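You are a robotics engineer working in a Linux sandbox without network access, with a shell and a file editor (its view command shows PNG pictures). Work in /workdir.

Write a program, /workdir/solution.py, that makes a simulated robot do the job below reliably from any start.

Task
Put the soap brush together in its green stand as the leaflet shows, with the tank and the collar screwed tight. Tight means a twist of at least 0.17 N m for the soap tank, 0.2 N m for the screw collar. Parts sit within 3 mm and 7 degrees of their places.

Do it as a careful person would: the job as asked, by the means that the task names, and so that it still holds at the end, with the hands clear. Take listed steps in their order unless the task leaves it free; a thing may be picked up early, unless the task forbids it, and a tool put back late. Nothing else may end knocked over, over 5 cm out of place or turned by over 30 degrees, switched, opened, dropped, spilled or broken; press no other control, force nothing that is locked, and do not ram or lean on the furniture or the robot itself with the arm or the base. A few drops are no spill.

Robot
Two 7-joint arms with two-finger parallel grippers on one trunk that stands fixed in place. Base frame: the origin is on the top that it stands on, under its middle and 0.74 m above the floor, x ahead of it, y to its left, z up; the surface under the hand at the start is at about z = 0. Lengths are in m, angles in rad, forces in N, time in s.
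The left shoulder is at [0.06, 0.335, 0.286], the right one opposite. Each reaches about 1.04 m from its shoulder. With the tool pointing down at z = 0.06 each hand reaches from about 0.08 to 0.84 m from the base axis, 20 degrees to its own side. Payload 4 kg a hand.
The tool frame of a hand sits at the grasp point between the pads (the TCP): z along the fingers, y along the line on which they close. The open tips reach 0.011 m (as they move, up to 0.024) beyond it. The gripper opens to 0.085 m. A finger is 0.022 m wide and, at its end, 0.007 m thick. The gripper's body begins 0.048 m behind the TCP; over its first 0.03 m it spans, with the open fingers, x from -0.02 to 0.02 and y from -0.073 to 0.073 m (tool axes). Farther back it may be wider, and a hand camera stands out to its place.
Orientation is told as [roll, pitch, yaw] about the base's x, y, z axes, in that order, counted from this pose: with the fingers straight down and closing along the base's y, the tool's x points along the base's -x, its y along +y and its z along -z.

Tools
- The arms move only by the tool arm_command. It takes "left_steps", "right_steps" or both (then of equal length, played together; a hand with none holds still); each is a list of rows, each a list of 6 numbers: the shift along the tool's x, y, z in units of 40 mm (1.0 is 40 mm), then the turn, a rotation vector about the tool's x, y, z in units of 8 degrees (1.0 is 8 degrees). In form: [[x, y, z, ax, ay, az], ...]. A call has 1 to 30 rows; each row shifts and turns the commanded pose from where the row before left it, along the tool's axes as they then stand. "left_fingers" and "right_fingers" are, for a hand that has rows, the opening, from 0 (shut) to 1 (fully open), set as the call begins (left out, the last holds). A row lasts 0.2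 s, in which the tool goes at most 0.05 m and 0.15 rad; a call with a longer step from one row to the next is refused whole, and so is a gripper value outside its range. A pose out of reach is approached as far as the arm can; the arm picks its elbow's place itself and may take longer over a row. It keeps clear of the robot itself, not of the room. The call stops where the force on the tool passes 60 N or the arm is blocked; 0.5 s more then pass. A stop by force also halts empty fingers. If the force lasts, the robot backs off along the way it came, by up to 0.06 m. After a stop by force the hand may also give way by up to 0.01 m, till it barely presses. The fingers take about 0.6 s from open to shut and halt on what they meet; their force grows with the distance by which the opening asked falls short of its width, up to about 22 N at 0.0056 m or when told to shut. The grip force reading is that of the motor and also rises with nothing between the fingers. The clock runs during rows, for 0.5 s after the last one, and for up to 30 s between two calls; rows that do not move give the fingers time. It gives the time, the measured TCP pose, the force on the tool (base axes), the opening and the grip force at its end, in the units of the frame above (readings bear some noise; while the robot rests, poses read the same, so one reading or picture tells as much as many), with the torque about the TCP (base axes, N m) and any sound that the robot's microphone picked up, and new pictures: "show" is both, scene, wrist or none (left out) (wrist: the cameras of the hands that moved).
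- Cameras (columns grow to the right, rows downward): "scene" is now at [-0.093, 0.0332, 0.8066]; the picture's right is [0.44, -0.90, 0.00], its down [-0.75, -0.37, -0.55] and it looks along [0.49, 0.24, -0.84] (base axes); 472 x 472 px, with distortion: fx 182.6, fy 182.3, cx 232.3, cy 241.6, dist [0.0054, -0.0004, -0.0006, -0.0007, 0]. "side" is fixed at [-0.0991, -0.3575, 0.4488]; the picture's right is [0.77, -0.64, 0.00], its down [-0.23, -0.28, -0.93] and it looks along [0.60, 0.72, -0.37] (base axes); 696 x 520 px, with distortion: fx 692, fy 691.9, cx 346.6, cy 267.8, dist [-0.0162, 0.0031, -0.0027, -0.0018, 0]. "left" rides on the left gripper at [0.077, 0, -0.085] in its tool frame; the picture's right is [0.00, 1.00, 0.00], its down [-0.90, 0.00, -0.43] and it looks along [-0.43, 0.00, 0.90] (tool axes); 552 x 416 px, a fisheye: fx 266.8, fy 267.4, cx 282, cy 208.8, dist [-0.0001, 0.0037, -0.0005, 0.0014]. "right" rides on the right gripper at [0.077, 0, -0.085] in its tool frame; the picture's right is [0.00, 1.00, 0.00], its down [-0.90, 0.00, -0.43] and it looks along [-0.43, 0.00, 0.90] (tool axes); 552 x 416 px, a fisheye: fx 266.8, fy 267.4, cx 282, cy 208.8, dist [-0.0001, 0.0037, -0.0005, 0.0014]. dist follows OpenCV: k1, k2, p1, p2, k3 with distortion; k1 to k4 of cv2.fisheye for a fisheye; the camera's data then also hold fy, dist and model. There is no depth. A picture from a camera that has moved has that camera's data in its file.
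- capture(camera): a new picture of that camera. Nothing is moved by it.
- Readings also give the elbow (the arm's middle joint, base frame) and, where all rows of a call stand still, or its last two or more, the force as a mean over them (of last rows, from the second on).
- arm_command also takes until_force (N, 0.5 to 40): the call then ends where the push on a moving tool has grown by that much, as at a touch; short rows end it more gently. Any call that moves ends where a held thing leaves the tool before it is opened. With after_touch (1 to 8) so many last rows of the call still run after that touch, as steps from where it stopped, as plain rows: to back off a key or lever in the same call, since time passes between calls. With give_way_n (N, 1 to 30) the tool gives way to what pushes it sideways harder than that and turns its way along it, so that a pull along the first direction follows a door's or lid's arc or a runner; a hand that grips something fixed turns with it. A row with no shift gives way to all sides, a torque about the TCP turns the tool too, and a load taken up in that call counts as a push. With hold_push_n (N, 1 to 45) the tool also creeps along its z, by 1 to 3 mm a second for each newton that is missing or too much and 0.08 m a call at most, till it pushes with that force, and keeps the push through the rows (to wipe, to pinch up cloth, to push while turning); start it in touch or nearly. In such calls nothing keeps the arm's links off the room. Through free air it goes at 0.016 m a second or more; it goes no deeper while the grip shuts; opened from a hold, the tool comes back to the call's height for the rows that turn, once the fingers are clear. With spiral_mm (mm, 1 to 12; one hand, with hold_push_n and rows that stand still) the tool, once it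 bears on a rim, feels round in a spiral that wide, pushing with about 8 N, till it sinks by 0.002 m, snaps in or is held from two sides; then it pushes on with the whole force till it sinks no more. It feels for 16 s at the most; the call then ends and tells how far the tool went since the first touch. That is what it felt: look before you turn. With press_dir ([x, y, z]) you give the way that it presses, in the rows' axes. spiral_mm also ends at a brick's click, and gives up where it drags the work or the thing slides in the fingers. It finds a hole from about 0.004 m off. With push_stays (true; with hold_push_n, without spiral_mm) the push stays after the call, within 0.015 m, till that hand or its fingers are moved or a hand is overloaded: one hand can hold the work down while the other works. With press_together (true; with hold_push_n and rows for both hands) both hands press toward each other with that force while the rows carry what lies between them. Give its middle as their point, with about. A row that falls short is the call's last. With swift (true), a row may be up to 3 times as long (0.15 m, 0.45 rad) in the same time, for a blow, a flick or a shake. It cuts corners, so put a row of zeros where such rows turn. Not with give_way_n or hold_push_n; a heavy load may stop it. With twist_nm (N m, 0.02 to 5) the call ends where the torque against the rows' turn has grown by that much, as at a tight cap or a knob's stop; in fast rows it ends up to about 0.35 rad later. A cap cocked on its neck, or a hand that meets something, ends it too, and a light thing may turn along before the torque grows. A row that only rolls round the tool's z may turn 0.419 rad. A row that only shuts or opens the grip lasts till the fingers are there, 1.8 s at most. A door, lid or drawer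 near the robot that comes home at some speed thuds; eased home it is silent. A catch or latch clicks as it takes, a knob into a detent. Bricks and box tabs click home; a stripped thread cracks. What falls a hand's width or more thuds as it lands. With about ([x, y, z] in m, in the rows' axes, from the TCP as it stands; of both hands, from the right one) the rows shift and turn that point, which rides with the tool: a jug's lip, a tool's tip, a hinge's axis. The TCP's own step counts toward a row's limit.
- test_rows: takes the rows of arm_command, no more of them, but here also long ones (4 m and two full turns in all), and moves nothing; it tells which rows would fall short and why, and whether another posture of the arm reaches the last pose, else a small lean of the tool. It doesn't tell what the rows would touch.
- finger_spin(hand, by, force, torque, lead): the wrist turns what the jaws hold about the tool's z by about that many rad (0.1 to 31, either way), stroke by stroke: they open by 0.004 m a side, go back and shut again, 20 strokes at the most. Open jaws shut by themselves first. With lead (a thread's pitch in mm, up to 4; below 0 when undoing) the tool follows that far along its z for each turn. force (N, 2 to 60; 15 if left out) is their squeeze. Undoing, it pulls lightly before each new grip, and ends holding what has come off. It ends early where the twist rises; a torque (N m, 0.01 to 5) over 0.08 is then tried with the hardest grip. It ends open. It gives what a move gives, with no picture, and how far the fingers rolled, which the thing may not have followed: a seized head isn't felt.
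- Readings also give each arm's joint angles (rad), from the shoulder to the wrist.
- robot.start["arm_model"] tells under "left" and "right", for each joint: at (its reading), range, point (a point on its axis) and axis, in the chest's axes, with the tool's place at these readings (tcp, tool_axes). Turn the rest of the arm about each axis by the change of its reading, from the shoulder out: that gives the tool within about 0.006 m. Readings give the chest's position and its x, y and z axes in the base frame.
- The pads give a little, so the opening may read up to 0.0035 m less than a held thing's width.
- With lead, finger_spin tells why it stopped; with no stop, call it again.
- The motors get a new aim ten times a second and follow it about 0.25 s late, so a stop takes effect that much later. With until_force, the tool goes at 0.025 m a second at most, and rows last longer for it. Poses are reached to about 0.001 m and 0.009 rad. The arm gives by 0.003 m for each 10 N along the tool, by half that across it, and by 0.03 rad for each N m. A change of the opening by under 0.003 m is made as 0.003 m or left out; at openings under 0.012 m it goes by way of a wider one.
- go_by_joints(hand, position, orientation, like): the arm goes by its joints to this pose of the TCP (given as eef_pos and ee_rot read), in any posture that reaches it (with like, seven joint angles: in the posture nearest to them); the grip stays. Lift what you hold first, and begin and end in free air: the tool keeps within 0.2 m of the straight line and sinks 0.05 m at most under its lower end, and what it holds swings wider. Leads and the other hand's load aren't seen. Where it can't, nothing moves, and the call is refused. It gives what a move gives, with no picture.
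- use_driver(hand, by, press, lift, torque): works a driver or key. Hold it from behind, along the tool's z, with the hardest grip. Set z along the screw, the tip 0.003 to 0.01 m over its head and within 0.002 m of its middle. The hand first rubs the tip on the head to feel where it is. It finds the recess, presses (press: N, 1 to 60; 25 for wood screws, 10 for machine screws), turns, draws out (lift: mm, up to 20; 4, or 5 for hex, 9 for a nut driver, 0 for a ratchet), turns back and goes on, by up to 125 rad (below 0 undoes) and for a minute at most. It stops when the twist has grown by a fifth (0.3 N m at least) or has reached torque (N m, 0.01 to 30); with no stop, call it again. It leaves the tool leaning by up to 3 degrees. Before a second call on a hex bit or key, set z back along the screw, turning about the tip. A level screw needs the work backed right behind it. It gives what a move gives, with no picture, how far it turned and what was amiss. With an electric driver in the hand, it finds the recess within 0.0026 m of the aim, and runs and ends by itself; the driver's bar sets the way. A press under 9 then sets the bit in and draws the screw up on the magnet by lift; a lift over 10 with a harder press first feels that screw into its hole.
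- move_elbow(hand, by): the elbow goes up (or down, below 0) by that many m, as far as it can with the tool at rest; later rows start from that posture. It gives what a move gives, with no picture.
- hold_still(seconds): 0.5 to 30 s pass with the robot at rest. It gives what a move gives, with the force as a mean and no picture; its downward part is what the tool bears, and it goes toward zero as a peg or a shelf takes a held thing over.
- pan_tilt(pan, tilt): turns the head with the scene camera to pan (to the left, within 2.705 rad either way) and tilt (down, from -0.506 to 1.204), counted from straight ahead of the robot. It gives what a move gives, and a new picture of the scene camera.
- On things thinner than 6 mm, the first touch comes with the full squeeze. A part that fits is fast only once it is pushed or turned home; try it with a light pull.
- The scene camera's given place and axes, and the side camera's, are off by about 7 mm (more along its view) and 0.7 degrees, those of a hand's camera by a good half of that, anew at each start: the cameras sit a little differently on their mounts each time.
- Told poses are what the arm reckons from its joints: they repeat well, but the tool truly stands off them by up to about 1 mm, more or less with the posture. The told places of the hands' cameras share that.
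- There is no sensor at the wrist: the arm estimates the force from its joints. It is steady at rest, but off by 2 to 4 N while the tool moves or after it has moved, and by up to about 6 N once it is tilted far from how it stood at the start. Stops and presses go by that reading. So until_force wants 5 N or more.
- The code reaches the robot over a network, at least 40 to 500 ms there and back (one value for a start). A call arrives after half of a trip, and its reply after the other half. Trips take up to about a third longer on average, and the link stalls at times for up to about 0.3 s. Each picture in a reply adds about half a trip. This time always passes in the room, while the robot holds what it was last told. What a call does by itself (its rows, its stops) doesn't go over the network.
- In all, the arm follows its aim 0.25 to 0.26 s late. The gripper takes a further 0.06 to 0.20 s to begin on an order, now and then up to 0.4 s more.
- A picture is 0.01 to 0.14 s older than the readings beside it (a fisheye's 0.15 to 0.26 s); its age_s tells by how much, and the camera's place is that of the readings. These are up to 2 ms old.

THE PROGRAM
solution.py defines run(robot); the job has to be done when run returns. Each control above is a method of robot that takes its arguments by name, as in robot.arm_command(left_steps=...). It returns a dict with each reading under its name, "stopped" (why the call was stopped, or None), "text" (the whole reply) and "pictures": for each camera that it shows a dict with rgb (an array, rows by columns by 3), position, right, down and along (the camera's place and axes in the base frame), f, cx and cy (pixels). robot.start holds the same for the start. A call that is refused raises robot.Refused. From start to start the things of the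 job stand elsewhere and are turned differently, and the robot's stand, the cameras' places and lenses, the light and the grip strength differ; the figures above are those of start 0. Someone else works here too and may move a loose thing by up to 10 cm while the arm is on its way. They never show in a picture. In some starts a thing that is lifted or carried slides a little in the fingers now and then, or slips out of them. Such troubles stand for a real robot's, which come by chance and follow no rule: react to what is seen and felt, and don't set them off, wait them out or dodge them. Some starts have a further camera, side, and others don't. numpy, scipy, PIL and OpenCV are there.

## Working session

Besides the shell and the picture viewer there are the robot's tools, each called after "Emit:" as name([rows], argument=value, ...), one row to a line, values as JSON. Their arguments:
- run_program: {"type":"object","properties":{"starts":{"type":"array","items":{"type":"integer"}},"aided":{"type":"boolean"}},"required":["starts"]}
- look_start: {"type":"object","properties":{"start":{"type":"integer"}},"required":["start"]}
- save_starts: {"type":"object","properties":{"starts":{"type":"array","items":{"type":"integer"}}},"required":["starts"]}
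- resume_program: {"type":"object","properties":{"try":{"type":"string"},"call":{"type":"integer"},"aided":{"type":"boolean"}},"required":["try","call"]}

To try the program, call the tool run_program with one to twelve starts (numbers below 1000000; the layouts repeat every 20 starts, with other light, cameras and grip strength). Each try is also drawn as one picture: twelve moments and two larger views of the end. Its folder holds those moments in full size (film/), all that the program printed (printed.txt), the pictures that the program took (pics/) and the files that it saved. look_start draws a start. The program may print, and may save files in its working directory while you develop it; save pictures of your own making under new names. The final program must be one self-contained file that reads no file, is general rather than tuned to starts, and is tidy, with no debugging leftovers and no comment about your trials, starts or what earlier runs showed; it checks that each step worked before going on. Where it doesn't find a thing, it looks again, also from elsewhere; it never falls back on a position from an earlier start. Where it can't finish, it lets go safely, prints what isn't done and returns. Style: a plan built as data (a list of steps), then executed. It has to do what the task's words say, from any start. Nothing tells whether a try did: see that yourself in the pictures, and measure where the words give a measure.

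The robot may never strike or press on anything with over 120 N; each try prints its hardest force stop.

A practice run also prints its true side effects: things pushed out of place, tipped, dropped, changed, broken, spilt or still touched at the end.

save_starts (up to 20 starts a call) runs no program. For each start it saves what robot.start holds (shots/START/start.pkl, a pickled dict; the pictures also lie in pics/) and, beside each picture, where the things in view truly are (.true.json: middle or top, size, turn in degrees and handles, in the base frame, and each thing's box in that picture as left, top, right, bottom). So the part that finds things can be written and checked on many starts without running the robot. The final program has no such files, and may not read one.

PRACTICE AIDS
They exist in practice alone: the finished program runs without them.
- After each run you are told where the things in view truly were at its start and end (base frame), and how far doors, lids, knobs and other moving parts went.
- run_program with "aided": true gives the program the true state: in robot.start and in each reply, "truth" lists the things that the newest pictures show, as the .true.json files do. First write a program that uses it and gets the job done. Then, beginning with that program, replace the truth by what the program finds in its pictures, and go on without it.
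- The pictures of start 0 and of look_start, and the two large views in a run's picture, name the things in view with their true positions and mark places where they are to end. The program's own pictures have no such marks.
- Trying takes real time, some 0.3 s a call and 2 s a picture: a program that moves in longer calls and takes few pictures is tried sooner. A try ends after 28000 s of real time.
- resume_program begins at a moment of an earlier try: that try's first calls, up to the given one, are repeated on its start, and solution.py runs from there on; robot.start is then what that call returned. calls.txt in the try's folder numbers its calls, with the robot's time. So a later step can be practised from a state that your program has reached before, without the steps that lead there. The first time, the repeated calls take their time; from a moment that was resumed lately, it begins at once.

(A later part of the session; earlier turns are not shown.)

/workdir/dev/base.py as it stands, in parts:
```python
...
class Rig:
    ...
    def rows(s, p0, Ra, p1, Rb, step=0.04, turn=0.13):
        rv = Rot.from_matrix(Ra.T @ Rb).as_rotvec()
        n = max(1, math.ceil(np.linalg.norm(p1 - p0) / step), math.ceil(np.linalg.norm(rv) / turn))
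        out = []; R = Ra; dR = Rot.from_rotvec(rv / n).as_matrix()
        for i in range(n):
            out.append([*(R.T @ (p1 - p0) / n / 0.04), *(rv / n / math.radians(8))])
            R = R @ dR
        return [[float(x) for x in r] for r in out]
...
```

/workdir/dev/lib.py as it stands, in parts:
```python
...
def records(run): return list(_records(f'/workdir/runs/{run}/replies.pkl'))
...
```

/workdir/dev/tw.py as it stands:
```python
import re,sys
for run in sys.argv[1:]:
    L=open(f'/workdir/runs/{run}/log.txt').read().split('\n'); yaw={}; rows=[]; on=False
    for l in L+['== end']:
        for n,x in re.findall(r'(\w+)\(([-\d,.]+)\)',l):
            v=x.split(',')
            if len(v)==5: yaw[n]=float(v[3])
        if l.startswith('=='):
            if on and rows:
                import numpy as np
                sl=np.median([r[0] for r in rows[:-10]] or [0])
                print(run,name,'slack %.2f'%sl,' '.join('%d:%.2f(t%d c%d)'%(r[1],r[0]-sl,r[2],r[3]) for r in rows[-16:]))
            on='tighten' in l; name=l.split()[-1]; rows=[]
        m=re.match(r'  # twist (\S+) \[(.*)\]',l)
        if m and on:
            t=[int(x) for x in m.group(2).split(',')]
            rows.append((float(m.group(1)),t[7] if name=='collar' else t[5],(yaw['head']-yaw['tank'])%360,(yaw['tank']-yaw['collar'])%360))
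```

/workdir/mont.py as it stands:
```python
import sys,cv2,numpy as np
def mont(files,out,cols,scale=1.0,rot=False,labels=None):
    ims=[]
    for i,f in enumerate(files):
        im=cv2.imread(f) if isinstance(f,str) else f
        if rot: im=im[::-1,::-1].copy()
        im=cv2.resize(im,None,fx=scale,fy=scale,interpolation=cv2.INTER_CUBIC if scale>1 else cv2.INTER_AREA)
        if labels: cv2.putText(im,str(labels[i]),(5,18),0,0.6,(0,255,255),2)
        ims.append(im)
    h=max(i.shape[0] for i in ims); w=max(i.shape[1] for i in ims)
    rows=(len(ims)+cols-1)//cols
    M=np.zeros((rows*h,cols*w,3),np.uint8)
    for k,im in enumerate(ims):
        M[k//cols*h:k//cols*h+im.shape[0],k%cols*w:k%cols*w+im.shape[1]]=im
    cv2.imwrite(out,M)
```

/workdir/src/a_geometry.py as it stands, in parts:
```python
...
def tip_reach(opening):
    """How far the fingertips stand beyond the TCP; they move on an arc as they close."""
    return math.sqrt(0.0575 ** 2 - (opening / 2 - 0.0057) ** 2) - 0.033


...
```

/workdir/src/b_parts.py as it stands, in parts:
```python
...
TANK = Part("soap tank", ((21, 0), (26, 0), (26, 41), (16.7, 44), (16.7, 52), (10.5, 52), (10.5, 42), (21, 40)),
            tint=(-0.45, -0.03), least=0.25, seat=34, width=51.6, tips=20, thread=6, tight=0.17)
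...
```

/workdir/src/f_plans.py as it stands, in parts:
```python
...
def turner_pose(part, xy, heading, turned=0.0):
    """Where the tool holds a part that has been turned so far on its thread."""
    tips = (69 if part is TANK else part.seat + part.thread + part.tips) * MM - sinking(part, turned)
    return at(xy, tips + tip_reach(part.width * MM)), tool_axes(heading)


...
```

```bash
cd /workdir; for r in 51 48 54 57; do echo "--- $r"; grep -B7 -A9 "Setback: the .* arm was" runs/030_start$r/log.txt | cut -c1-230 | grep -v "^  # check\|^==" ; done
```

```text
--- 51
80 PIC right pick pump piston wall 182 
81 t133 arm r 2 force=8 fingers=0.389 394.0 67.6 26.8 r 0.0 -0.002 0.004 F -0.8 0.3 0.7 Tz -0.09 w 0.0335 0.1 q3 -0.012   
82 t134 arm r 2 fingers=0 394.0 67.6 26.7 r 0.0 -0.002 0.004 F -0.9 0.2 0.8 Tz -0.07 w 0.0192 38.2 q3 -0.012   
83 t136 arm r 2  394.1 67.3 101.3 r 0.0 -0.002 0.004 F 0.4 1.2 -0.1 Tz 0.04 w 0.0192 38.0 q3 -0.009   piston(394,67,89,-107,0)
84 t138 go_ r 0  272.2 243.3 124.2 r 0.0 0.009 0.403 F -3.1 1.4 2.1 Tz -0.1 w 0.0 30.7 q3 0.031 STOP (right hand): the held thing left the tool  piston(247,343,15,-72,8)
PRINT Setback: the right arm was stopped (right hand): the held thing left the tool; the commanded pose is now the measured one.
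85 t140 arm r 2 force=20 277.6 240.4 170.0 r -0.002 0.005 0.394 F -0.3 0.6 0.5 Tz -0.08 w 0.0 30.4 q3 0.023   piston(247,343,14,-68,0)
86 t144 go_ r 0  482.6 -19.3 253.8 r -0.002 0.003 -1.253 F -1.3 1.9 0.1 Tz 0.08 w 0.0 30.4 q3 0.019   
87 t148 go_ r 0  480.5 -303.4 312.3 r -0.005 0.001 -2.901 F -1.2 1.1 0.1 Tz -0.03 w 0.0 30.6 q3 0.009   
88 t152 go_ r 0  329.3 -480.0 339.9 r -0.005 0.0 1.744 F 0.1 1.7 0.3 Tz -0.01 w 0.0 30.7 q3 0.147   
89 t154 arm r 2 fingers=1 329.5 -479.9 339.7 r -0.004 0.0 1.744 F 0.2 1.6 0.4 Tz -0.03 w 0.0852 0.1 q3 0.145   
90 t156 go_ l 0  363.1 488.8 334.9 r 0.005 -0.002 -1.498 F -0.8 0.1 -0.4 Tz 0.15 w 0.0852 0.1 q3 -0.086   
91 t159 go_ l 0  330.1 359.9 319.6 r 0.002 0.0 -1.246 F 0.3 1.0 0.5 Tz -0.09 w 0.0852 0.0 q3 -0.016   
--- 48
87 PIC right pick pump piston wall 203 
88 t146 arm r 2 force=8 fingers=0.389 430.3 369.8 28.1 r 0.002 0.345 -2.091 F 0.5 0.8 0.7 Tz 0.14 w 0.0332 0.1 q3 0.009   
89 t147 arm r 2 fingers=0 430.3 369.9 28.6 r 0.002 0.347 -2.091 F 0.4 1.0 0.8 Tz 0.12 w 0.0191 24.9 q3 0.009   
90 t148 arm r 2  430.4 369.8 104.2 r 0.002 0.345 -2.091 F 0.3 -0.9 -0.7 Tz 0.0 w 0.0191 24.9 q3 0.005   piston(433,375,90,70,0)
91 t150 go_ r 0  320.0 331.2 123.5 r 0.002 0.352 -1.995 F -1.8 -2.3 0.5 Tz 0.0 w 0.0 19.5 q3 -0.012 STOP (right hand): the held thing left the tool  piston(249,198,14,96,0)
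PRINT Setback: the right arm was stopped (right hand): the held thing left the tool; the commanded pose is now the measured one.
92 t153 arm r 2 force=20 321.5 331.3 170.1 r 0.004 0.353 -1.999 F -1.2 -0.2 0.8 Tz 0.06 w 0.0 19.3 q3 -0.014   piston(249,197,14,99,0)
93 t154 go_ r 0  322.4 331.3 220.0 r 0.004 0.353 -1.999 F 0.3 1.3 -1.0 Tz 0.17 w 0.0 20.0 q3 -0.019   
94 t156 go_ r 0  539.3 14.2 282.2 r -0.057 0.227 -2.852 F -0.8 2.2 0.0 Tz -0.02 w 0.0 20.0 q3 0.014   
95 t159 go_ r 0  512.6 -305.7 323.0 r -0.061 0.105 2.588 F 0.7 0.2 0.4 Tz -0.04 w 0.0 19.8 q3 0.017   
96 t161 go_ r 0  329.7 -480.1 340.5 r -0.005 0.002 1.743 F 0.3 0.2 -0.4 Tz 0.08 w 0.0 19.5 q3 0.091   
97 t163 arm r 2 fingers=1 330.0 -480.0 340.4 r -0.004 0.004 1.743 F 0.2 0.2 -0.4 Tz 0.08 w 0.0847 0.1 q3 0.089   
98 t166 go_ l 0  363.0 488.2 334.9 r 0.0 0.0 -1.499 F 1.2 -0.1 -0.4 Tz -0.09 w 0.0851 0.0 q3 -0.093   
--- 54
219 PIC right pick screw collar wall 701 
220 t437 arm r 2 force=8 fingers=0.676 216.0 -107.4 25.5 r 0.0 0.003 -1.834 F -0.4 0.5 -0.5 Tz 0.19 w 0.058 0.0 q3 -0.014   
221 t438 arm r 2 fingers=0 215.8 -106.9 25.4 r 0.0 0.003 -1.834 F -0.5 0.5 -0.4 Tz 0.2 w 0.0436 30.5 q3 -0.014   
222 t440 arm r 2  215.6 -107.3 99.9 r 0.0 0.002 -1.834 F -0.8 0.4 -1.0 Tz 0.03 w 0.0436 30.5 q3 -0.045   collar(215,-108,82,157,0)
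223 t441 go_ r 0  226.3 -68.1 108.0 r 0.002 -0.004 -1.796 F -0.7 -0.3 -0.1 Tz 0.23 w 0.0 24.5 q3 -0.058 STOP (right hand): the held thing left the tool  collar(224,-78,7,156,0)
PRINT Setback: the right arm was stopped (right hand): the held thing left the tool; the commanded pose is now the measured one.
224 t444 arm r 2 force=20 226.8 -69.0 170.3 r 0.004 -0.002 -1.798 F -0.4 0.3 -0.9 Tz 0.05 w 0.0 25.1 q3 -0.075   
225 t447 go_ r 0  228.3 -68.7 280.2 r 0.005 0.003 -1.798 F 0.5 1.0 0.0 Tz -0.11 w 0.0 24.5 q3 -0.087   
226 t449 go_ r 0  334.2 -181.6 300.1 r -0.002 0.004 -2.712 F 0.0 0.4 -0.9 Tz 0.08 w 0.0 25.1 q3 0.157   
227 t452 go_ r 0  371.0 -331.7 319.3 r 0.002 0.005 2.651 F -0.2 0.9 -0.3 Tz 0.4 w 0.0 24.8 q3 0.389   
228 t455 go_ r 0  330.4 -480.3 339.8 r -0.003 -0.004 1.744 F -0.3 0.6 -1.4 Tz 0.1 w 0.0 24.8 q3 0.62   
229 t457 arm r 2 fingers=1 330.1 -480.1 339.6 r -0.002 -0.002 1.744 F -0.3 0.8 -1.1 Tz 0.09 w 0.0852 0.0 q3 0.62   
230 t460 go_ l 0  363.2 488.5 335.0 r 0.001 0.0 -1.492 F -1.0 1.0 1.4 Tz -0.02 w 0.0852 0.0 q3 -0.087   
--- 57
99 t165 arm l 1  275.3 17.2 62.3 r 0.0 0.002 -2.619 F 0.4 0.5 -1.3 Tz -0.05 w 0.0389 0.0 q3 -0.005   
100 t167 arm l 2 force=8 fingers=0.316 275.7 17.8 35.8 r 0.0 0.002 -2.621 F 0.6 0.2 -1.0 Tz -0.01 w 0.0267 0.0 q3 -0.003   
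101 t169 arm l 2 fingers=0 275.3 17.9 37.1 r 0.0 0.002 -2.621 F 0.8 0.8 -1.0 Tz -0.04 w 0.0127 21.9 q3 -0.003   spring(275,17,13,142,1)
102 t170 arm l 2  275.4 17.3 111.5 r 0.0 0.002 -2.621 F 2.1 0.7 -1.5 Tz -0.03 w 0.0127 22.6 q3 0.0   spring(275,17,88,142,1)
103 t171 go_ l 0  344.8 60.9 116.0 r -0.002 0.0 -2.426 F 0.6 0.2 -0.9 Tz -0.02 w 0.0 17.8 q3 0.0 STOP (left hand): the held thing left the tool  spring(460,146,7,128,93)
PRINT Setback: the left arm was stopped (left hand): the held thing left the tool; the commanded pose is now the measured one.
104 t174 arm l 2 force=20 342.7 59.1 170.1 r 0.0 0.0 -2.432 F -0.1 0.4 -2.9 Tz 0.04 w 0.0 17.4 q3 0.0   spring(459,145,6,129,90)
105 t176 go_ l 0  456.6 239.8 223.6 r -0.001 -0.002 -2.201 F 1.8 0.1 -1.4 Tz 0.0 w 0.0 17.7 q3 0.012   
106 t178 go_ l 0  453.4 458.6 280.1 r 0.003 -0.003 -1.972 F 0.9 0.0 -1.9 Tz 0.02 w 0.0 17.9 q3 0.007   
107 t180 go_ l 0  329.4 640.1 340.2 r 0.002 -0.001 -1.743 F 1.2 0.6 -1.0 Tz -0.01 w 0.0 17.3 q3 0.014   
108 t182 arm l 2 fingers=1 329.1 640.1 340.0 r 0.002 -0.002 -1.742 F 1.1 0.5 -1.3 Tz 0.01 w 0.0853 0.0 q3 0.016   
109 t183 arm r 2 fingers=1 330.0 -480.0 339.7 r -0.003 0.0 1.744 F 1.4 -0.8 0.0 Tz 0.04 w 0.0853 0.1 q3 0.311   
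110 t186 go_ l 0  362.6 488.4 335.8 r 0.003 0.002 -1.492 F -0.1 1.3 -1.6 Tz 0.05 w 0.0853 0.1 q3 -0.082   
```

```bash
cd /workdir && for r in 48 57; do echo "--- $r"; grep -B9 -A22 "Setback: .*slid in" runs/030_start$r/log.txt | cut -c1-200 ; done; grep -h misfit runs/030_*/log.txt | awk '{printf "%s ",$3}'; python dev/tw.py 030_start42 030_start51 030_start48 030_start54 030_start52 | cut -c1-22,200-
```

```text
--- 48
284 PIC right pick screw collar wall 763 
  # check_loose [0.8 0.7 0. ]
285 t508 arm r 2 force=8 fingers=0.676 443.6 142.6 25.1 r 0.002 -0.003 -2.093 F 2.2 0.5 0.5 Tz 0.04 w 0.0572 0.0 q3 -0.007   
286 t510 arm r 2 fingers=0 443.6 142.6 25.0 r 0.002 -0.002 -2.093 F 2.1 0.4 0.3 Tz 0.05 w 0.0431 24.7 q3 -0.007   
287 t511 arm r 2  443.0 143.0 100.3 r 0.002 -0.003 -2.093 F -1.7 -0.8 0.2 Tz 0.08 w 0.0431 24.2 q3 -0.014   collar(443,142,82,162,0)
== insert screw collar
288 t513 go_ r 0  152.5 170.9 162.0 r 0.0 0.0 -1.834 F 0.4 2.3 0.0 Tz 0.13 w 0.0431 24.5 q3 -0.023   collar(152,170,148,176,0)
289 PIC right insert screw collar wall 772 collar(153,170,148,176,0)
  # misfit 1.507
PRINT Setback: the screw collar has slid in the fingers.
== let_go 
290 t514 arm r 1 force=20 152.1 170.7 170.2 r -0.002 0.0 -1.834 F 1.4 2.9 0.2 Tz 0.04 w 0.0431 24.7 q3 -0.024   collar(152,170,156,176,0)
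== put_back 
291 t516 go_ r 0  444.2 142.4 75.3 r -0.005 0.004 -2.093 F -0.8 0.8 0.9 Tz 0.22 w 0.0431 24.6 q3 -0.003   collar(444,142,61,162,0)
292 t517 arm r 1  443.8 142.7 40.3 r 0.0 -0.002 -2.093 F -0.1 -1.0 -1.0 Tz 0.06 w 0.0431 24.3 q3 -0.002   collar(443,142,26,162,0)
293 t520 arm r 8 force=6 443.6 143.1 22.4 r 0.0 0.0 -2.093 F -0.3 -0.9 2.0 Tz 0.05 w 0.0431 24.3 q3 -0.003   collar(443,143,8,162,0)
== release 
294 t521 arm r 2 fingers=0.7 443.5 143.2 21.2 r 0.0 0.0 -2.093 F 0.3 -0.2 0.0 Tz 0.04 w 0.0596 0.1 q3 -0.003   collar(443,143,7,162,0)
295 t522 arm r 2  443.8 143.1 65.0 r 0.0 0.002 -2.093 F -1.5 0.9 -1.8 Tz -0.03 w 0.0596 0.0 q3 -0.007   
296 t524 go_ r 0  444.5 143.2 220.9 r 0.0 0.002 -2.091 F -0.6 -0.4 -1.7 Tz -0.1 w 0.0596 0.0 q3 -0.016   
297 t526 go_ r 0  523.2 -241.2 310.7 r -0.005 0.003 2.967 F 0.7 -0.1 -1.4 Tz 0.06 w 0.0596 0.0 q3 0.002   
298 t529 go_ r 0  329.6 -480.6 339.8 r -0.004 -0.002 1.742 F -0.8 -1.3 -1.7 Tz 0.05 w 0.0596 0.0 q3 0.08   
  # choose_grasp ('right', 0.015, 0.0, 5.5, 6.02)
== pick screw collar
299 t530 arm r 2 fingers=0.818 329.9 -480.3 339.8 r -0.002 -0.002 1.744 F -0.9 -1.2 -1.6 Tz 0.06 w 0.0695 0.1 q3 0.08   
300 t533 go_ r 0  522.8 -238.9 338.5 r 0.009 0.01 2.054 F 0.6 1.0 0.6 Tz 0.15 w 0.0695 0.1 q3 0.03   
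301 t536 go_ r 0  443.7 142.6 279.7 r 0.002 0.0 2.358 F -0.1 -1.4 0.9 Tz 0.1 w 0.0695 0.1 q3 -0.021   
302 t538 go_ r 0  443.2 142.3 95.4 r 0.002 0.0 2.356 F -0.5 -0.8 -0.9 Tz 0.12 w 0.0695 0.1 q3 -0.012   
303 PIC right pick screw collar wall 797 
  # check_loose [-0.   0.3  0. ]
304 t540 arm r 3 fingers=0.818 443.2 143.4 47.8 r 0.002 0.0 2.356 F -0.3 0.4 0.4 Tz 0.08 w 0.0695 0.0 q3 -0.007   
305 PIC right pick screw collar wall 799 
--- 57
73 t123 arm r 1  275.7 15.5 62.4 r 0.002 0.0 2.098 F 0.8 -0.1 1.1 Tz 0.02 w 0.0392 0.0 q3 0.012   
74 t125 arm r 2 force=8 fingers=0.316 276.0 15.3 36.3 r 0.002 0.002 2.098 F 1.6 -0.4 -0.1 Tz 0.14 w 0.0273 0.1 q3 0.012   
75 t126 arm r 2 fingers=0 276.1 15.3 36.3 r 0.002 0.0 2.098 F 1.6 -0.4 0.0 Tz 0.15 w 0.0127 21.5 q3 0.012   spring(276,16,13,144,0)
76 t127 arm r 2  275.8 15.6 111.8 r 0.002 0.002 2.098 F 2.2 2.0 1.2 Tz 0.01 w 0.0127 21.8 q3 0.026   spring(276,16,88,142,0)
== insert pump spring
77 t129 go_ r 0  372.5 154.7 121.9 r 0.003 0.002 2.098 F -0.2 1.3 0.7 Tz 0.07 w 0.0127 21.8 q3 0.045   spring(372,155,99,142,0)
78 t132 go_ r 0  440.8 239.9 124.3 r 0.002 0.002 2.098 F 0.9 1.0 0.8 Tz 0.09 w 0.0127 21.7 q3 0.023   spring(441,240,101,142,0)
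79 PIC right insert pump spring wall 178 spring(440,240,101,142,0)
  # misfit 1.244
PRINT Setback: the pump spring has slid in the fingers.
== let_go 
80 t134 arm r 2 force=20 440.9 240.0 170.5 r 0.002 0.0 2.098 F 2.0 1.4 -0.4 Tz -0.06 w 0.0127 21.9 q3 0.028   spring(441,240,147,142,0)
== put_back 
81 t136 go_ r 0  405.5 195.0 140.4 r 0.002 0.002 2.089 F 2.1 1.6 0.6 Tz 0.07 w 0.0127 22.0 q3 0.023   spring(405,196,117,142,0)
82 t138 go_ r 0  349.0 119.1 110.6 r 0.002 0.0 2.089 F 0.7 0.5 0.0 Tz 0.08 w 0.0127 22.1 q3 0.021   spring(349,120,89,142,0)
83 t140 go_ r 0  276.0 15.9 86.7 r -0.002 0.0 2.098 F 1.5 0.4 0.2 Tz -0.01 w 0.0127 21.5 q3 0.019   spring(276,16,65,143,0)
84 t141 arm r 1  275.4 16.0 51.7 r 0.0 0.0 2.096 F 0.4 0.7 1.0 Tz 0.05 w 0.0127 22.1 q3 0.021   spring(275,16,30,142,0)
85 t143 arm r 8 force=6 276.0 16.1 34.7 r 0.0 0.0 2.096 F 1.2 0.4 5.9 Tz 0.07 w 0.0127 21.8 q3 0.023   spring(276,17,13,142,0)
== release 
86 t145 arm r 2 fingers=0.34 276.0 16.0 34.7 r 0.0 0.0 2.096 F 1.8 1.3 0.5 Tz 0.07 w 0.0292 0.0 q3 0.023   spring(276,17,13,143,0)
87 t146 arm r 2  275.8 16.3 88.6 r -0.002 -0.002 2.098 F 1.2 1.8 -0.3 Tz 0.05 w 0.0292 0.1 q3 0.033   
88 t148 go_ r 0  276.0 15.0 280.9 r -0.002 0.0 2.098 F 2.3 1.6 -1.4 Tz 0.08 w 0.0292 0.1 q3 0.047   
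89 t150 go_ r 0  388.3 -148.5 303.5 r 0.004 -0.001 1.978 F 1.3 0.9 -0.7 Tz 0.01 w 0.0292 0.1 q3 0.049   
90 t152 go_ r 0  402.3 -330.3 323.2 r 0.002 -0.002 1.86 F 2.0 1.4 -0.9 Tz 0.03 w 0.0292 0.0 q3 0.08   
91 t154 go_ r 0  330.0 -480.7 340.0 r -0.005 -0.002 1.744 F 1.7 1.0 0.2 Tz 0.03 w 0.0292 0.1 q3 0.311   
  # choose_grasp ('left', 0.015, 0.0, 0.52, 1.05)
== pick pump spring
92 t156 arm l 2 fingers=0.458 330.0 640.1 339.9 r -0.004 0.0 -1.74 F 0.5 1.1 -2.3 Tz 0.02 w 0.0389 0.1 q3 0.007   
93 t158 go_ l 0  466.1 431.8 256.5 r -0.002 0.001 -2.03 F 0.7 0.6 -0.9 Tz 0.03 w 0.0389 0.0 q3 0.007   
94 t161 go_ l 0  441.8 185.4 178.2 r -0.005 0.0 -2.328 F 2.4 1.6 -0.5 Tz 0.0 w 0.0389 0.2 q3 -0.007   
95 t163 go_ l 0  275.2 15.7 110.2 r -0.002 0.004 -2.613 F 0.1 1.6 -0.6 Tz -0.06 w 0.0389 0.1 q3 -0.007   
96 PIC left pick pump spring wall 223 
1.0 1.0 1.005 1.0 1.0 1.0 1.0 1.0 1.0 1.0 1.0 1.0 1.0 1.507 1.0 1.0 1.0 1.0 1.0 1.0 1.0 1.0 1.0 1.0 1.003 1.0 1.0 1.0 1.0 1.0 1.0 1.002 1.0 1.0 1.0 1.0 1.043 1.0 1.244 030_start42 tank slack c72) 629:0.18(t133 c41) 629:-0.02(t134 c41) 660:0.07(t164 c10) 660:0.08(t163 c11) 668:0.43(t171 c3) 668:0.45(t172 c2) 668:0.45(t172 c2)
030_start42 collar sla0.14(t219 c338) 775:-0.11(t219 c338) 779:0.18(t221 c339) 783:0.21(t225 c340) 787:0.23(t228 c340) 791:0.32(t228 c343) 791:0.25(t228 c343) 791:0.19(t228 c343)
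030_start51 tank slack 703:0.10(t21 c209) 708:0.05(t25 c205) 712:0.11(t29 c201) 716:0.23(t32 c197) 720:0.39(t34 c195) 720:0.36(t34 c195) 720:0.34(t34 c195)
030_start51 collar sla) 738:0.16(t47 c172) 742:0.21(t50 c173) 746:0.28(t53 c173) 746:0.21(t53 c173) 749:0.42(t52 c177) 749:0.36(t52 c177) 749:0.27(t53 c177)
030_start48 tank slack0) 711:0.14(t81 c316) 715:0.16(t85 c312) 719:0.18(t89 c308) 719:-0.10(t89 c309) 723:0.31(t91 c305) 723:0.28(t91 c305) 723:0.27(t90 c305)
030_start48 collar sla73) 730:0.27(t90 c276) 734:0.35(t90 c279) 734:0.29(t90 c279) 734:0.20(t91 c279) 738:0.53(t90 c281) 738:0.42(t90 c281) 738:0.37(t90 c281)
030_start54 tank slack.02(t164 c237) 690:0.01(t164 c237) 695:0.18(t168 c233) 699:0.20(t172 c229) 703:0.26(t176 c225) 707:0.39(t180 c221) 707:0.40(t180 c221) 707:0.33(t180 c221)
030_start54 collar slat191 c217) 737:0.28(t192 c217) 741:0.43(t195 c218) 741:0.38(t194 c219) 741:0.28(t195 c219) 745:0.64(t195 c221) 745:0.53(t195 c221) 745:0.47(t194 c222)
030_start52 tank slackt311 c231) 694:0.12(t311 c231) 699:0.18(t316 c226) 703:0.25(t320 c222) 707:0.29(t324 c218) 711:0.36(t328 c214) 711:0.35(t328 c214) 711:0.34(t328 c214)
030_start52 collar sla6(t332 c206) 737:0.37(t335 c207) 741:0.45(t337 c209) 741:0.36(t337 c209) 741:0.31(t337 c209) 745:0.52(t338 c211) 745:0.47(t337 c212) 745:0.39(t337 c212)
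```

```bash
cd /workdir && python dev/tw.py 030_start42; awk '/== tighten soap/,/== pick/' runs/030_start42/log.txt | cut -c1-210 | grep -v " go_ " | tail -52 | head -44
```

```text
030_start42 tank slack 0.23 473:-0.12(t339 c196) 504:0.06(t10 c165) 504:-0.12(t10 c165) 535:0.12(t40 c134) 535:-0.05(t41 c134) 566:0.06(t71 c103) 566:-0.04(t72 c103) 598:0.07(t102 c72) 598:-0.02(t103 c72) 629:0.18(t133 c41) 629:-0.02(t134 c41) 660:0.07(t164 c10) 660:0.08(t163 c11) 668:0.43(t171 c3) 668:0.45(t172 c2) 668:0.45(t172 c2)
030_start42 collar slack 0.09 745:-0.08(t199 c329) 745:-0.11(t199 c329) 749:-0.09(t202 c330) 753:-0.02(t205 c331) 758:-0.01(t208 c333) 762:0.02(t209 c335) 766:0.10(t212 c336) 770:0.11(t216 c336) 775:0.14(t219 c338) 775:-0.11(t219 c338) 779:0.18(t221 c339) 783:0.21(t225 c340) 787:0.23(t228 c340) 791:0.32(t228 c343) 791:0.25(t228 c343) 791:0.19(t228 c343)
  # twist 0.26 [0, 0, 0, 0, 0, 378]
155 t282 arm r 5 fingers=0.772 217.8 285.7 85.4 r 0.002 0.002 2.17 F 0.6 0.6 -1.1 Tz 0.07 w 0.0655 0.0 q3 0.016   
  # twist 0.18 [0, 0, 0, 0, 0, 378]
156 t284 arm r 5 nm=0.6 fingers=0 218.1 285.9 86.0 r 0.002 0.002 1.621 F -0.1 0.7 3.4 Tz 0.02 w 0.0512 35.1 q3 0.147   valve(218,286,46,175,0) spring(218,287,63,169,0) tank(219,286,63,169,0)
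  # twist 0.26 [0, 0, 0, 0, 0, 410]
157 t286 arm r 5 fingers=0.772 217.6 285.8 85.5 r 0.002 0.0 2.169 F 1.3 0.5 0.6 Tz 0.02 w 0.0655 0.1 q3 0.005   valve(218,286,47,175,0) spring(218,286,63,169,0)
  # twist 0.17 [0, 0, 0, 0, 0, 410]
158 t288 arm r 5 nm=0.6 fingers=0 218.3 286.1 85.7 r 0.002 0.0 1.619 F 0.7 -0.3 3.9 Tz 0.12 w 0.0521 35.8 q3 0.136   valve(218,286,46,175,0) piston(219,286,80,171,0) tank(219,286,62,137,0)
  # twist 0.13 [0, 0, 0, 0, 0, 441]
159 t290 arm r 5 fingers=0.772 218.0 285.6 85.0 r 0.002 0.002 2.173 F 0.6 0.4 -1.4 Tz 0.01 w 0.0659 0.4 q3 0.019   valve(218,286,47,175,0) piston(219,286,80,172,0)
  # twist 0.03 [0, 0, 0, 0, 0, 441]
160 t292 arm r 5 nm=0.6 fingers=0 217.9 286.3 86.0 r -0.002 0.0 1.623 F 1.0 -1.6 4.7 Tz 0.02 w 0.0512 35.4 q3 0.152   valve(218,286,46,175,0) spring(218,287,63,169,0) piston(218,286,80,171,0) tank(219,286,62,10
  # twist 0.21 [0, 0, 0, 0, 0, 473]
161 t295 arm r 5 fingers=0.772 217.9 285.4 84.6 r -0.003 -0.002 2.169 F 0.3 -0.2 -0.1 Tz -0.07 w 0.0664 0.1 q3 0.033   valve(218,286,47,175,0) piston(219,286,80,172,0)
  # twist 0.10 [0, 0, 0, 0, 0, 473]
162 t297 arm r 5 nm=0.6 fingers=0 218.0 286.1 85.8 r -0.004 0.003 1.625 F 0.7 -1.0 2.4 Tz 0.09 w 0.0517 35.5 q3 0.164   tank(219,286,62,75,0)
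  # twist 0.28 [0, 0, 0, 0, 0, 504]
163 t299 arm r 5 fingers=0.772 218.5 286.0 84.6 r -0.005 0.002 2.169 F 1.2 0.2 1.2 Tz -0.05 w 0.0659 0.7 q3 0.047   
  # twist 0.10 [0, 0, 0, 0, 0, 504]
164 t301 arm r 5 nm=0.6 fingers=0 218.1 286.3 85.9 r -0.004 -0.003 1.629 F 2.7 2.1 3.3 Tz 0.05 w 0.0517 35.9 q3 0.175   head(219,286,25,84,0) valve(218,286,46,175,0) spring(218,286,63,169,0) piston(219,286,80,1
  # twist 0.34 [0, 0, 0, 0, 0, 535]
165 t304 arm r 5 fingers=0.772 219.4 285.1 83.9 r -0.005 -0.002 2.166 F 2.9 -1.7 1.6 Tz -0.1 w 0.0659 1.5 q3 0.058   head(219,286,25,85,0) valve(218,286,47,175,0) spring(218,287,63,169,0) piston(219,286,80,172,
  # twist 0.18 [0, 0, 0, 0, 0, 535]
166 t306 arm r 5 nm=0.6 fingers=0 218.2 286.3 85.7 r -0.002 -0.002 1.621 F 2.1 -1.0 5.5 Tz 0.08 w 0.0512 36.0 q3 0.187   head(219,286,25,84,0) piston(219,286,80,171,0) tank(219,286,61,13,0)
  # twist 0.29 [0, 0, 0, 0, 0, 566]
167 t309 arm r 5 fingers=0.772 219.4 285.0 84.0 r -0.003 0.0 2.168 F 1.4 0.4 2.3 Tz -0.22 w 0.0664 1.1 q3 0.068   head(219,286,25,85,0) piston(219,286,80,172,0)
  # twist 0.19 [0, 0, 0, 0, 0, 566]
168 t311 arm r 5 nm=0.6 fingers=0 217.9 286.4 86.2 r -0.007 -0.004 1.623 F 0.9 -1.2 5.2 Tz 0.07 w 0.0521 35.6 q3 0.199   head(219,286,25,84,0) valve(218,286,46,175,0) piston(218,286,80,171,0) tank(219,286,61,-1
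  # twist 0.30 [0, 0, 0, 0, 0, 598]
169 t314 arm r 5 fingers=0.772 218.9 285.2 83.9 r -0.004 -0.003 2.17 F 2.8 -1.7 2.4 Tz -0.22 w 0.0664 1.3 q3 0.077   head(219,286,25,85,0) valve(218,286,47,175,0) piston(219,286,80,172,0)
  # twist 0.20 [0, 0, 0, 0, 0, 598]
170 t316 arm r 5 nm=0.6 fingers=0 217.9 286.3 86.1 r -0.004 -0.005 1.629 F -0.2 -2.8 6.7 Tz -0.03 w 0.0517 35.4 q3 0.206   head(219,286,25,84,0) valve(218,287,46,174,0) piston(219,287,80,171,0) tank(219,286,61,
  # twist 0.40 [0, 0, 0, 0, 0, 629]
171 t318 arm r 5 fingers=0.772 219.8 285.1 84.0 r -0.004 0.0 2.17 F 2.8 -1.0 1.4 Tz -0.2 w 0.0659 1.4 q3 0.089   head(219,286,25,85,0) valve(218,286,47,175,0) piston(219,287,80,172,0)
  # twist 0.20 [0, 0, 0, 0, 0, 629]
172 t320 arm r 5 nm=0.6 fingers=0 218.1 285.6 85.9 r -0.005 -0.005 1.63 F 1.3 -1.8 6.6 Tz 0.04 w 0.0517 35.3 q3 0.216   head(219,286,25,84,0) valve(218,287,47,174,0) spring(219,287,63,169,0) piston(219,287,80,1
  # twist 0.30 [0, 0, 0, 0, 0, 660]
173 t323 arm r 5 fingers=0.772 219.8 284.7 83.5 r -0.005 0.005 2.168 F 1.9 -0.2 3.1 Tz -0.21 w 0.0659 0.9 q3 0.101   valve(218,286,47,175,0) spring(218,287,63,169,0) tank(219,286,61,-79,0)
  # twist 0.31 [0, 0, 0, 0, 0, 660]
174 t325 arm r 3 nm=0.6 fingers=0 218.8 285.7 86.0 r -0.002 0.002 2.028 F 1.2 -3.0 6.6 Tz 0.1 w 0.0521 35.8 q3 0.131   valve(218,287,47,174,0) spring(219,287,63,169,0) tank(219,287,61,-87,0)
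  # twist 0.65 [0, 0, 0, 0, 0, 668]
175 t326 hol r 0 seconds=0.5 219.1 285.7 86.0 r -0.002 0.002 2.023 F 1.6 -2.9 6.5 Tz 0.11 w 0.0521 35.6 q3 0.133   valve(219,287,46,174,0) tank(219,287,61,-88,0)
  # twist 0.67 [0, 0, 0, 0, 0, 668]
176 t327 hol r 0 seconds=0.5 219.2 285.8 86.0 r -0.003 0.002 2.023 F 1.8 -2.8 6.6 Tz 0.13 w 0.0521 35.7 q3 0.133   head(219,287,25,84,0) spring(219,288,63,169,0)
```

```bash
cd /workdir && for r in 029_start21 030_start51 030_start48 030_start54 030_start52; do echo "-- $r $(grep choose_hold runs/$r/log.txt | head -1 | cut -c15-60)"; awk '/== tighten soap/,/== pick/' runs/$r/log.txt | grep "arm . [0-9]* .*fingers" | head -n -3 | tail -6 | sed 's/q3.*//' | cut -c1-130; done
```

```text
-- 029_start21 d ('left', 0.031, 0.87, [1.39, 1.0, 0.0, 1.48,
181 t357 arm r 9 fingers=0.772 355.3 30.0 89.7 r 0.002 0.002 -1.716 F -1.8 0.3 1.7 Tz -0.02 w 0.0657 0.1 
182 t360 arm r 9 nm=0.6 fingers=0 355.0 30.5 89.4 r 0.0 0.0 -2.821 F -3.1 1.0 1.2 Tz -0.1 w 0.0512 29.8 
183 t363 arm r 9 fingers=0.772 355.5 30.4 89.7 r 0.003 0.002 -1.717 F -1.7 1.7 0.8 Tz -0.21 w 0.0657 0.0 
184 t365 arm r 6 nm=0.6 fingers=0 355.1 30.5 89.7 r 0.002 0.002 -2.372 F -1.2 -1.5 3.9 Tz -0.07 w 0.0516 29.8 
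190 t372 arm r 9 fingers=0.772 355.5 30.2 89.5 r 0.003 0.0 -1.714 F -1.9 0.2 1.1 Tz -0.18 w 0.0657 0.1 
191 t374 arm r 2 nm=0.6 fingers=0 355.3 30.4 89.6 r 0.002 0.0 -1.801 F -1.2 0.3 4.1 Tz -0.08 w 0.052 29.7 
-- 030_start51 d ('left', 0.006, 4.36, [-0.77, 0.81, 0.0, 2.2
222 t420 arm r 5 fingers=0.772 186.3 264.4 81.3 r 0.0 -0.002 1.178 F 0.5 0.6 0.9 Tz 0.02 w 0.0664 0.1 
223 t422 arm r 5 nm=0.6 fingers=0 186.4 264.9 81.5 r 0.0 -0.001 0.62 F 0.0 -0.6 3.8 Tz 0.15 w 0.052 37.5 
224 t423 arm r 5 fingers=0.772 186.5 264.6 81.1 r 0.0 -0.002 1.171 F -0.2 0.2 1.7 Tz -0.04 w 0.066 0.0 
225 t425 arm r 3 nm=0.6 fingers=0 186.1 264.8 81.1 r 0.0 -0.001 1.03 F -0.6 0.6 3.2 Tz 0.02 w 0.0516 38.0 
231 t431 arm r 5 fingers=0.772 186.4 265.2 80.9 r 0.0 -0.005 1.171 F 0.0 0.5 0.8 Tz -0.05 w 0.0657 0.0 
232 t432 arm r 2 nm=0.6 fingers=0 186.4 265.0 80.8 r 0.0 -0.003 1.1 F 0.5 1.3 0.1 Tz 0.08 w 0.0516 37.7 
-- 030_start48 d ('left', 0.021, 4.01, [-0.37, 0.81, 0.0, 2.2
228 t418 arm r 5 fingers=0.772 163.9 211.5 82.5 r 0.003 0.0 0.822 F 1.4 -0.3 0.5 Tz 0.0 w 0.0656 0.0 
229 t420 arm r 2 nm=0.6 fingers=0 164.2 210.7 82.2 r 0.002 0.0 0.731 F 0.9 -1.1 2.6 Tz 0.07 w 0.0517 24.5 
235 t427 arm r 5 fingers=0.772 163.9 209.9 81.3 r 0.0 0.002 0.824 F -0.9 0.4 1.1 Tz 0.13 w 0.066 0.2 
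236 t429 arm r 2 nm=0.6 fingers=0 164.0 210.7 81.8 r 0.0 0.002 0.747 F -0.9 -0.4 2.6 Tz 0.06 w 0.0519 24.9 
243 t436 arm r 5 fingers=0.772 163.2 210.6 81.5 r 0.002 0.002 0.826 F -1.3 1.4 2.3 Tz 0.04 w 0.066 0.0 
244 t438 arm r 2 nm=0.6 fingers=0 163.5 210.5 81.6 r 0.0 0.002 0.759 F -1.6 -0.5 4.9 Tz 0.55 w 0.0519 24.6 
-- 030_start54 d ('left', 0.018, 3.84, [-0.35, 0.88, -0.3, 2.
169 t344 arm r 5 fingers=0.772 215.6 184.1 82.4 r 0.004 -0.001 0.649 F -0.7 0.8 -0.5 Tz 0.12 w 0.066 0.0 
170 t346 arm r 5 nm=0.6 fingers=0 215.7 184.1 81.8 r 0.001 0.0 0.098 F -0.6 -1.2 3.1 Tz 0.13 w 0.0512 31.1 
171 t348 arm r 5 fingers=0.772 216.0 184.0 81.4 r 0.003 0.0 0.646 F -0.3 1.1 -1.3 Tz 0.0 w 0.0652 0.1 
172 t350 arm r 2 nm=0.6 fingers=0 215.8 184.1 81.3 r 0.003 0.0 0.522 F -0.6 -0.6 1.7 Tz 0.17 w 0.052 31.0 
178 t357 arm r 5 fingers=0.772 215.2 183.2 81.3 r 0.004 -0.004 0.649 F 0.0 0.6 -0.2 Tz 0.04 w 0.066 0.2 
179 t359 arm r 2 nm=0.6 fingers=0 215.3 183.5 81.8 r 0.002 0.0 0.571 F -1.6 0.0 1.8 Tz 0.11 w 0.052 30.9 
-- 030_start52 d ('right', 0.026, 2.27, [0.59, 0.9, 0.0, 1.81
169 t294 arm l 5 fingers=0.772 244.2 165.5 81.9 r 0.0 0.0 -0.923 F 1.3 -0.4 1.6 Tz 0.05 w 0.066 0.0 
170 t296 arm l 5 nm=0.6 fingers=0 243.6 165.5 81.6 r -0.002 0.0 -1.473 F 0.6 -0.5 4.4 Tz 0.05 w 0.0512 27.4 
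171 t298 arm l 5 fingers=0.772 243.7 165.8 81.4 r -0.002 0.0 -0.922 F -1.8 0.6 -0.1 Tz 0.0 w 0.0655 0.0 
172 t300 arm l 2 nm=0.6 fingers=0 244.0 165.3 81.6 r -0.003 0.0 -1.01 F 0.0 1.0 2.8 Tz 0.01 w 0.0516 27.6 
179 t307 arm l 5 fingers=0.772 243.9 165.7 81.4 r 0.002 -0.002 -0.921 F -0.8 1.0 0.4 Tz -0.04 w 0.066 0.0 
180 t308 arm l 2 nm=0.6 fingers=0 243.8 165.3 81.5 r 0.0 0.0 -1.0 F -0.2 0.1 3.0 Tz 0.0 w 0.052 27.5 
```

```bash
cd /workdir && for r in 029_start21 030_start42 030_start51 030_start52; do echo "-- $r"; awk '/== screw soap/,/== pick/' runs/$r/log.txt | grep -A200 "fingers=0 " | grep "^[0-9]* t[0-9]* arm" | awk '{for(i=1;i<=NF;i++) if($i=="r" && $(i+4)=="F") printf "%s(%s) ", $(i-1), $(i+7)}' | cut -c1-900; echo; done; grep -n "69 if\|def tip_reach" -A2 src/*.py | head; python -c "
exec(open('dev/lib.py').read()); print(tip_reach(0.0516), tip_reach(0.066),turner_pose(TANK,(0,0),0,0)[0])"
```

```text
-- 029_start21
42.2(1.9) 340.2(0.5) 130.0(2.8) 89.2(1.9) 89.8(1.9) 89.3(2.6) 89.5(0.9) 89.3(1.1) 90.3(1.3) 89.8(2.9) 90.2(2.3) 89.8(3.7) 90.0(0.2) 89.3(0.4) 89.5(1.8) 89.8(3.4) 90.1(1.5) 89.6(2.1) 89.8(1.4) 89.6(2.4) 89.5(1.6) 89.4(1.9) 89.7(1.7) 89.4(1.2) 89.7(0.8) 89.7(3.9) 89.6(3.9) 89.5(5.8) 89.5(4.3) 89.5(4.9) 89.4(3.5) 89.5(1.1) 89.6(4.1) 89.5(4.3) 89.5(3.7) 169.5(1.5) 42.2(-0.2) 146.0(0.3) 

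-- 030_start42
42.4(-0.6) 339.8(-2.8) 129.7(-0.1) 90.1(0.5) 90.1(0.4) 89.9(0.1) 90.2(0.2) 90.3(2.7) 89.9(-1.5) 89.3(2.8) 88.7(-1.3) 88.5(0.5) 89.0(-0.4) 88.6(1.0) 87.5(-1.0) 87.5(-1.2) 87.4(-0.7) 87.1(0.4) 87.2(-0.1) 87.0(0.4) 86.7(-0.8) 86.6(0.5) 86.4(-0.7) 86.1(1.6) 86.2(-0.4) 85.6(0.8) 85.4(0.1) 85.8(1.8) 85.4(-1.1) 86.0(3.4) 85.5(0.6) 85.7(3.9) 85.0(-1.4) 86.0(4.7) 84.6(-0.1) 85.8(2.4) 84.6(1.2) 85.9(3.3) 83.9(1.6) 85.7(5.5) 84.0(2.3) 86.2(5.2) 83.9(2.4) 86.1(6.7) 84.0(1.4) 85.9(6.6) 83.5(3.1) 86.0(6.6) 161.6(-0.6) 42.5(-1.0) 146.0(-0.8) 

-- 030_start51
43.1(0.0) 339.7(-0.6) 129.8(0.7) 90.1(1.6) 89.7(2.1) 89.7(3.0) 89.6(0.5) 89.3(3.7) 88.9(0.9) 88.7(0.1) 88.7(1.1) 88.6(3.1) 87.6(0.2) 87.6(2.9) 87.1(0.7) 87.2(2.3) 87.2(0.4) 87.2(3.6) 86.9(0.2) 86.4(2.5) 86.3(1.0) 86.1(0.8) 85.9(1.1) 85.9(3.2) 85.4(1.4) 85.3(0.0) 84.9(1.0) 85.0(0.4) 84.5(1.1) 84.6(2.7) 83.6(1.7) 84.4(3.3) 83.9(0.5) 83.7(1.6) 84.0(-0.3) 83.7(2.1) 83.1(1.4) 83.4(3.2) 83.0(1.3) 82.8(5.0) 82.4(-0.2) 81.9(1.0) 81.8(-0.1) 82.1(3.2) 81.3(0.9) 81.5(3.8) 81.1(1.7) 81.1(3.2) 81.1(3.1) 81.1(2.2) 81.1(0.9) 81.0(1.2) 81.0(2.2) 80.9(0.8) 80.8(0.1) 80.7(0.9) 80.7(0.6) 80.6(0.6) 80.6(0.8) 80.6(1.2) 80.5(1.0) 160.4(0.2) 42.6(1.9) 145.8(0.4) 

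-- 030_start52
42.1(4.2) 340.1(1.2) 129.7(0.4) 89.8(0.0) 90.2(0.0) 90.1(4.8) 89.5(1.5) 89.3(3.8) 88.8(1.0) 88.9(4.3) 88.3(1.8) 88.5(2.8) 88.1(0.3) 88.0(0.7) 87.6(0.4) 87.5(0.7) 87.2(1.4) 87.1(0.7) 87.0(1.4) 86.9(0.5) 86.7(-0.2) 86.2(0.0) 85.9(0.9) 85.8(0.8) 85.7(1.1) 85.5(0.2) 85.2(1.5) 85.0(3.5) 85.0(0.5) 84.8(5.1) 84.5(2.1) 84.3(3.4) 84.3(1.4) 84.2(3.6) 84.0(1.1) 83.9(2.5) 83.2(1.4) 83.1(2.1) 83.2(1.5) 83.0(4.2) 82.7(1.3) 82.6(4.8) 82.4(1.3) 82.3(5.1) 81.9(1.6) 81.6(4.4) 81.4(-0.1) 81.6(2.8) 81.6(3.2) 81.5(4.4) 81.5(3.2) 81.5(2.6) 81.5(1.2) 81.4(0.9) 81.4(0.4) 81.5(3.0) 81.5(3.1) 81.4(3.0) 81.4(3.7) 160.7(1.1) 42.6(4.4) 146.7(5.4) 

src/a_geometry.py:71:def tip_reach(opening):
src/a_geometry.py-72-    """How far the fingertips stand beyond the TCP; they move on an arc as they close."""
src/a_geometry.py-73-    return math.sqrt(0.0575 ** 2 - (opening / 2 - 0.0057) ** 2) - 0.033
--
src/f_plans.py:62:    tips = (69 if part is TANK else part.seat + part.thread + part.tips) * MM - sinking(part, turned)
src/f_plans.py-63-    return at(xy, tips + tip_reach(part.width * MM)), tool_axes(heading)
src/f_plans.py-64-
0.020872441934629248 0.0176059285064507 [0.         0.         0.08987244]
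```

```bash
cd /workdir && cat > dev/p23.py <<'E'
exec(open('/workdir/dev/lib.py').read())
np.set_printoptions(precision=4, suppress=True, linewidth=200)
for run,a,b in (('029_start21',163,170),('030_start52',131,137)):
    R=records(run)
    for x in R:
        if a<=x['n']<=b and x['name']=='arm_command':
            k=x['args']; h='left' if 'left_steps' in k else 'right'; rows=np.array(k[h+'_steps'])
            print(run,x['n'],len(rows),rows[-1],'sum z mm %.2f'%(rows[:,2].sum()*40),{q:v for q,v in k.items() if 'steps' not in q},x['reply'][h+'_eef_pos'])
    print(x['reply']['text'][:300])
E
python dev/p23.py; grep -n "== tighten" runs/029_start21/log.txt runs/030_start52/log.txt
```

```text
029_start21 163 2 [0. 0. 0. 0. 0. 0.] sum z mm 0.00 {'right_fingers': 0.7717647058823529} [0.3553, 0.0302, 0.0898]
029_start21 164 9 [0.     0.     0.0032 0.     0.     0.9848] sum z mm 1.03 {'twist_nm': 0.6, 'right_fingers': 0.0} [0.3548, 0.0305, 0.0893]
029_start21 165 9 [ 0.      0.     -0.0016  0.      0.     -0.9848] sum z mm -0.50 {'right_fingers': 0.7717647058823529} [0.3552, 0.0302, 0.0895]
029_start21 166 9 [0.     0.     0.0032 0.     0.     0.9848] sum z mm 1.03 {'twist_nm': 0.6, 'right_fingers': 0.0} [0.3549, 0.0306, 0.0893]
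029_start21 167 9 [ 0.      0.     -0.0016  0.      0.     -0.9848] sum z mm -0.50 {'right_fingers': 0.7717647058823529} [0.355, 0.0308, 0.0903]
029_start21 168 9 [0.     0.     0.0032 0.     0.     0.9848] sum z mm 1.03 {'twist_nm': 0.6, 'right_fingers': 0.0} [0.3552, 0.0309, 0.0898]
029_start21 169 9 [ 0.      0.     -0.0016  0.      0.     -0.9848] sum z mm -0.50 {'right_fingers': 0.7717647058823529} [0.3551, 0.0306, 0.0902]
029_start21 170 9 [0.     0.     0.0032 0.     0.     0.9848] sum z mm 1.03 {'twist_nm': 0.6, 'right_fingers': 0.0} [0.355, 0.0309, 0.0898]
time_s: 581.0
left_eef_pos: [0.3296, 0.6399, 0.3398]
left_ee_rot: [0.002, 0.002, -1.742]
left_wrist_force: [-0.8, -2.5, -1.5]
left_torque: [0.63, -0.13, 0.2]
left_width: 0.0852
left_finger_force: 0.1
left_joint angles: [-0.848, 0.237, 0.012, 1.478, -0.003, 1.424, -0.539]
left_elbow: [0.1211, 0.408, 
030_start52 131 5 [ 0.      0.     -0.0031  0.      0.     -0.9848] sum z mm -0.50 {'left_fingers': 0.7717647058823529} [0.244, 0.1655, 0.0895]
030_start52 132 5 [0.     0.     0.0048 0.     0.     0.9848] sum z mm 0.76 {'twist_nm': 0.6, 'left_fingers': 0.0} [0.2436, 0.165, 0.0893]
030_start52 133 5 [ 0.      0.     -0.0031  0.      0.     -0.9848] sum z mm -0.50 {'left_fingers': 0.7717647058823529} [0.2435, 0.1661, 0.0888]
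030_start52 134 5 [0.     0.     0.0048 0.     0.     0.9848] sum z mm 0.76 {'twist_nm': 0.6, 'left_fingers': 0.0} [0.2437, 0.1652, 0.0889]
030_start52 135 5 [ 0.      0.     -0.0031  0.      0.     -0.9848] sum z mm -0.50 {'left_fingers': 0.7717647058823529} [0.244, 0.1658, 0.0883]
030_start52 136 5 [0.     0.     0.0048 0.     0.     0.9848] sum z mm 0.76 {'twist_nm': 0.6, 'left_fingers': 0.0} [0.2437, 0.1659, 0.0885]
030_start52 137 5 [ 0.      0.     -0.0031  0.      0.     -0.9848] sum z mm -0.50 {'left_fingers': 0.7717647058823529} [0.2439, 0.166, 0.0881]
time_s: 563.2
left_eef_pos: [0.3303, 0.6399, 0.3399]
left_ee_rot: [0.0, -0.002, -1.744]
left_wrist_force: [-0.5, 0.0, 0.1]
left_torque: [0.02, 0.03, 0.14]
left_width: 0.0852
left_finger_force: 0.1
left_joint angles: [-0.831, 0.241, 0.035, 1.473, -0.009, 1.429, -0.532]
left_elbow: [0.1239, 0.4079, 0.
runs/029_start21/log.txt:236:== tighten soap tank
runs/029_start21/log.txt:391:== tighten screw collar
runs/030_start52/log.txt:189:== tighten soap tank
runs/030_start52/log.txt:389:== tighten screw collar
```

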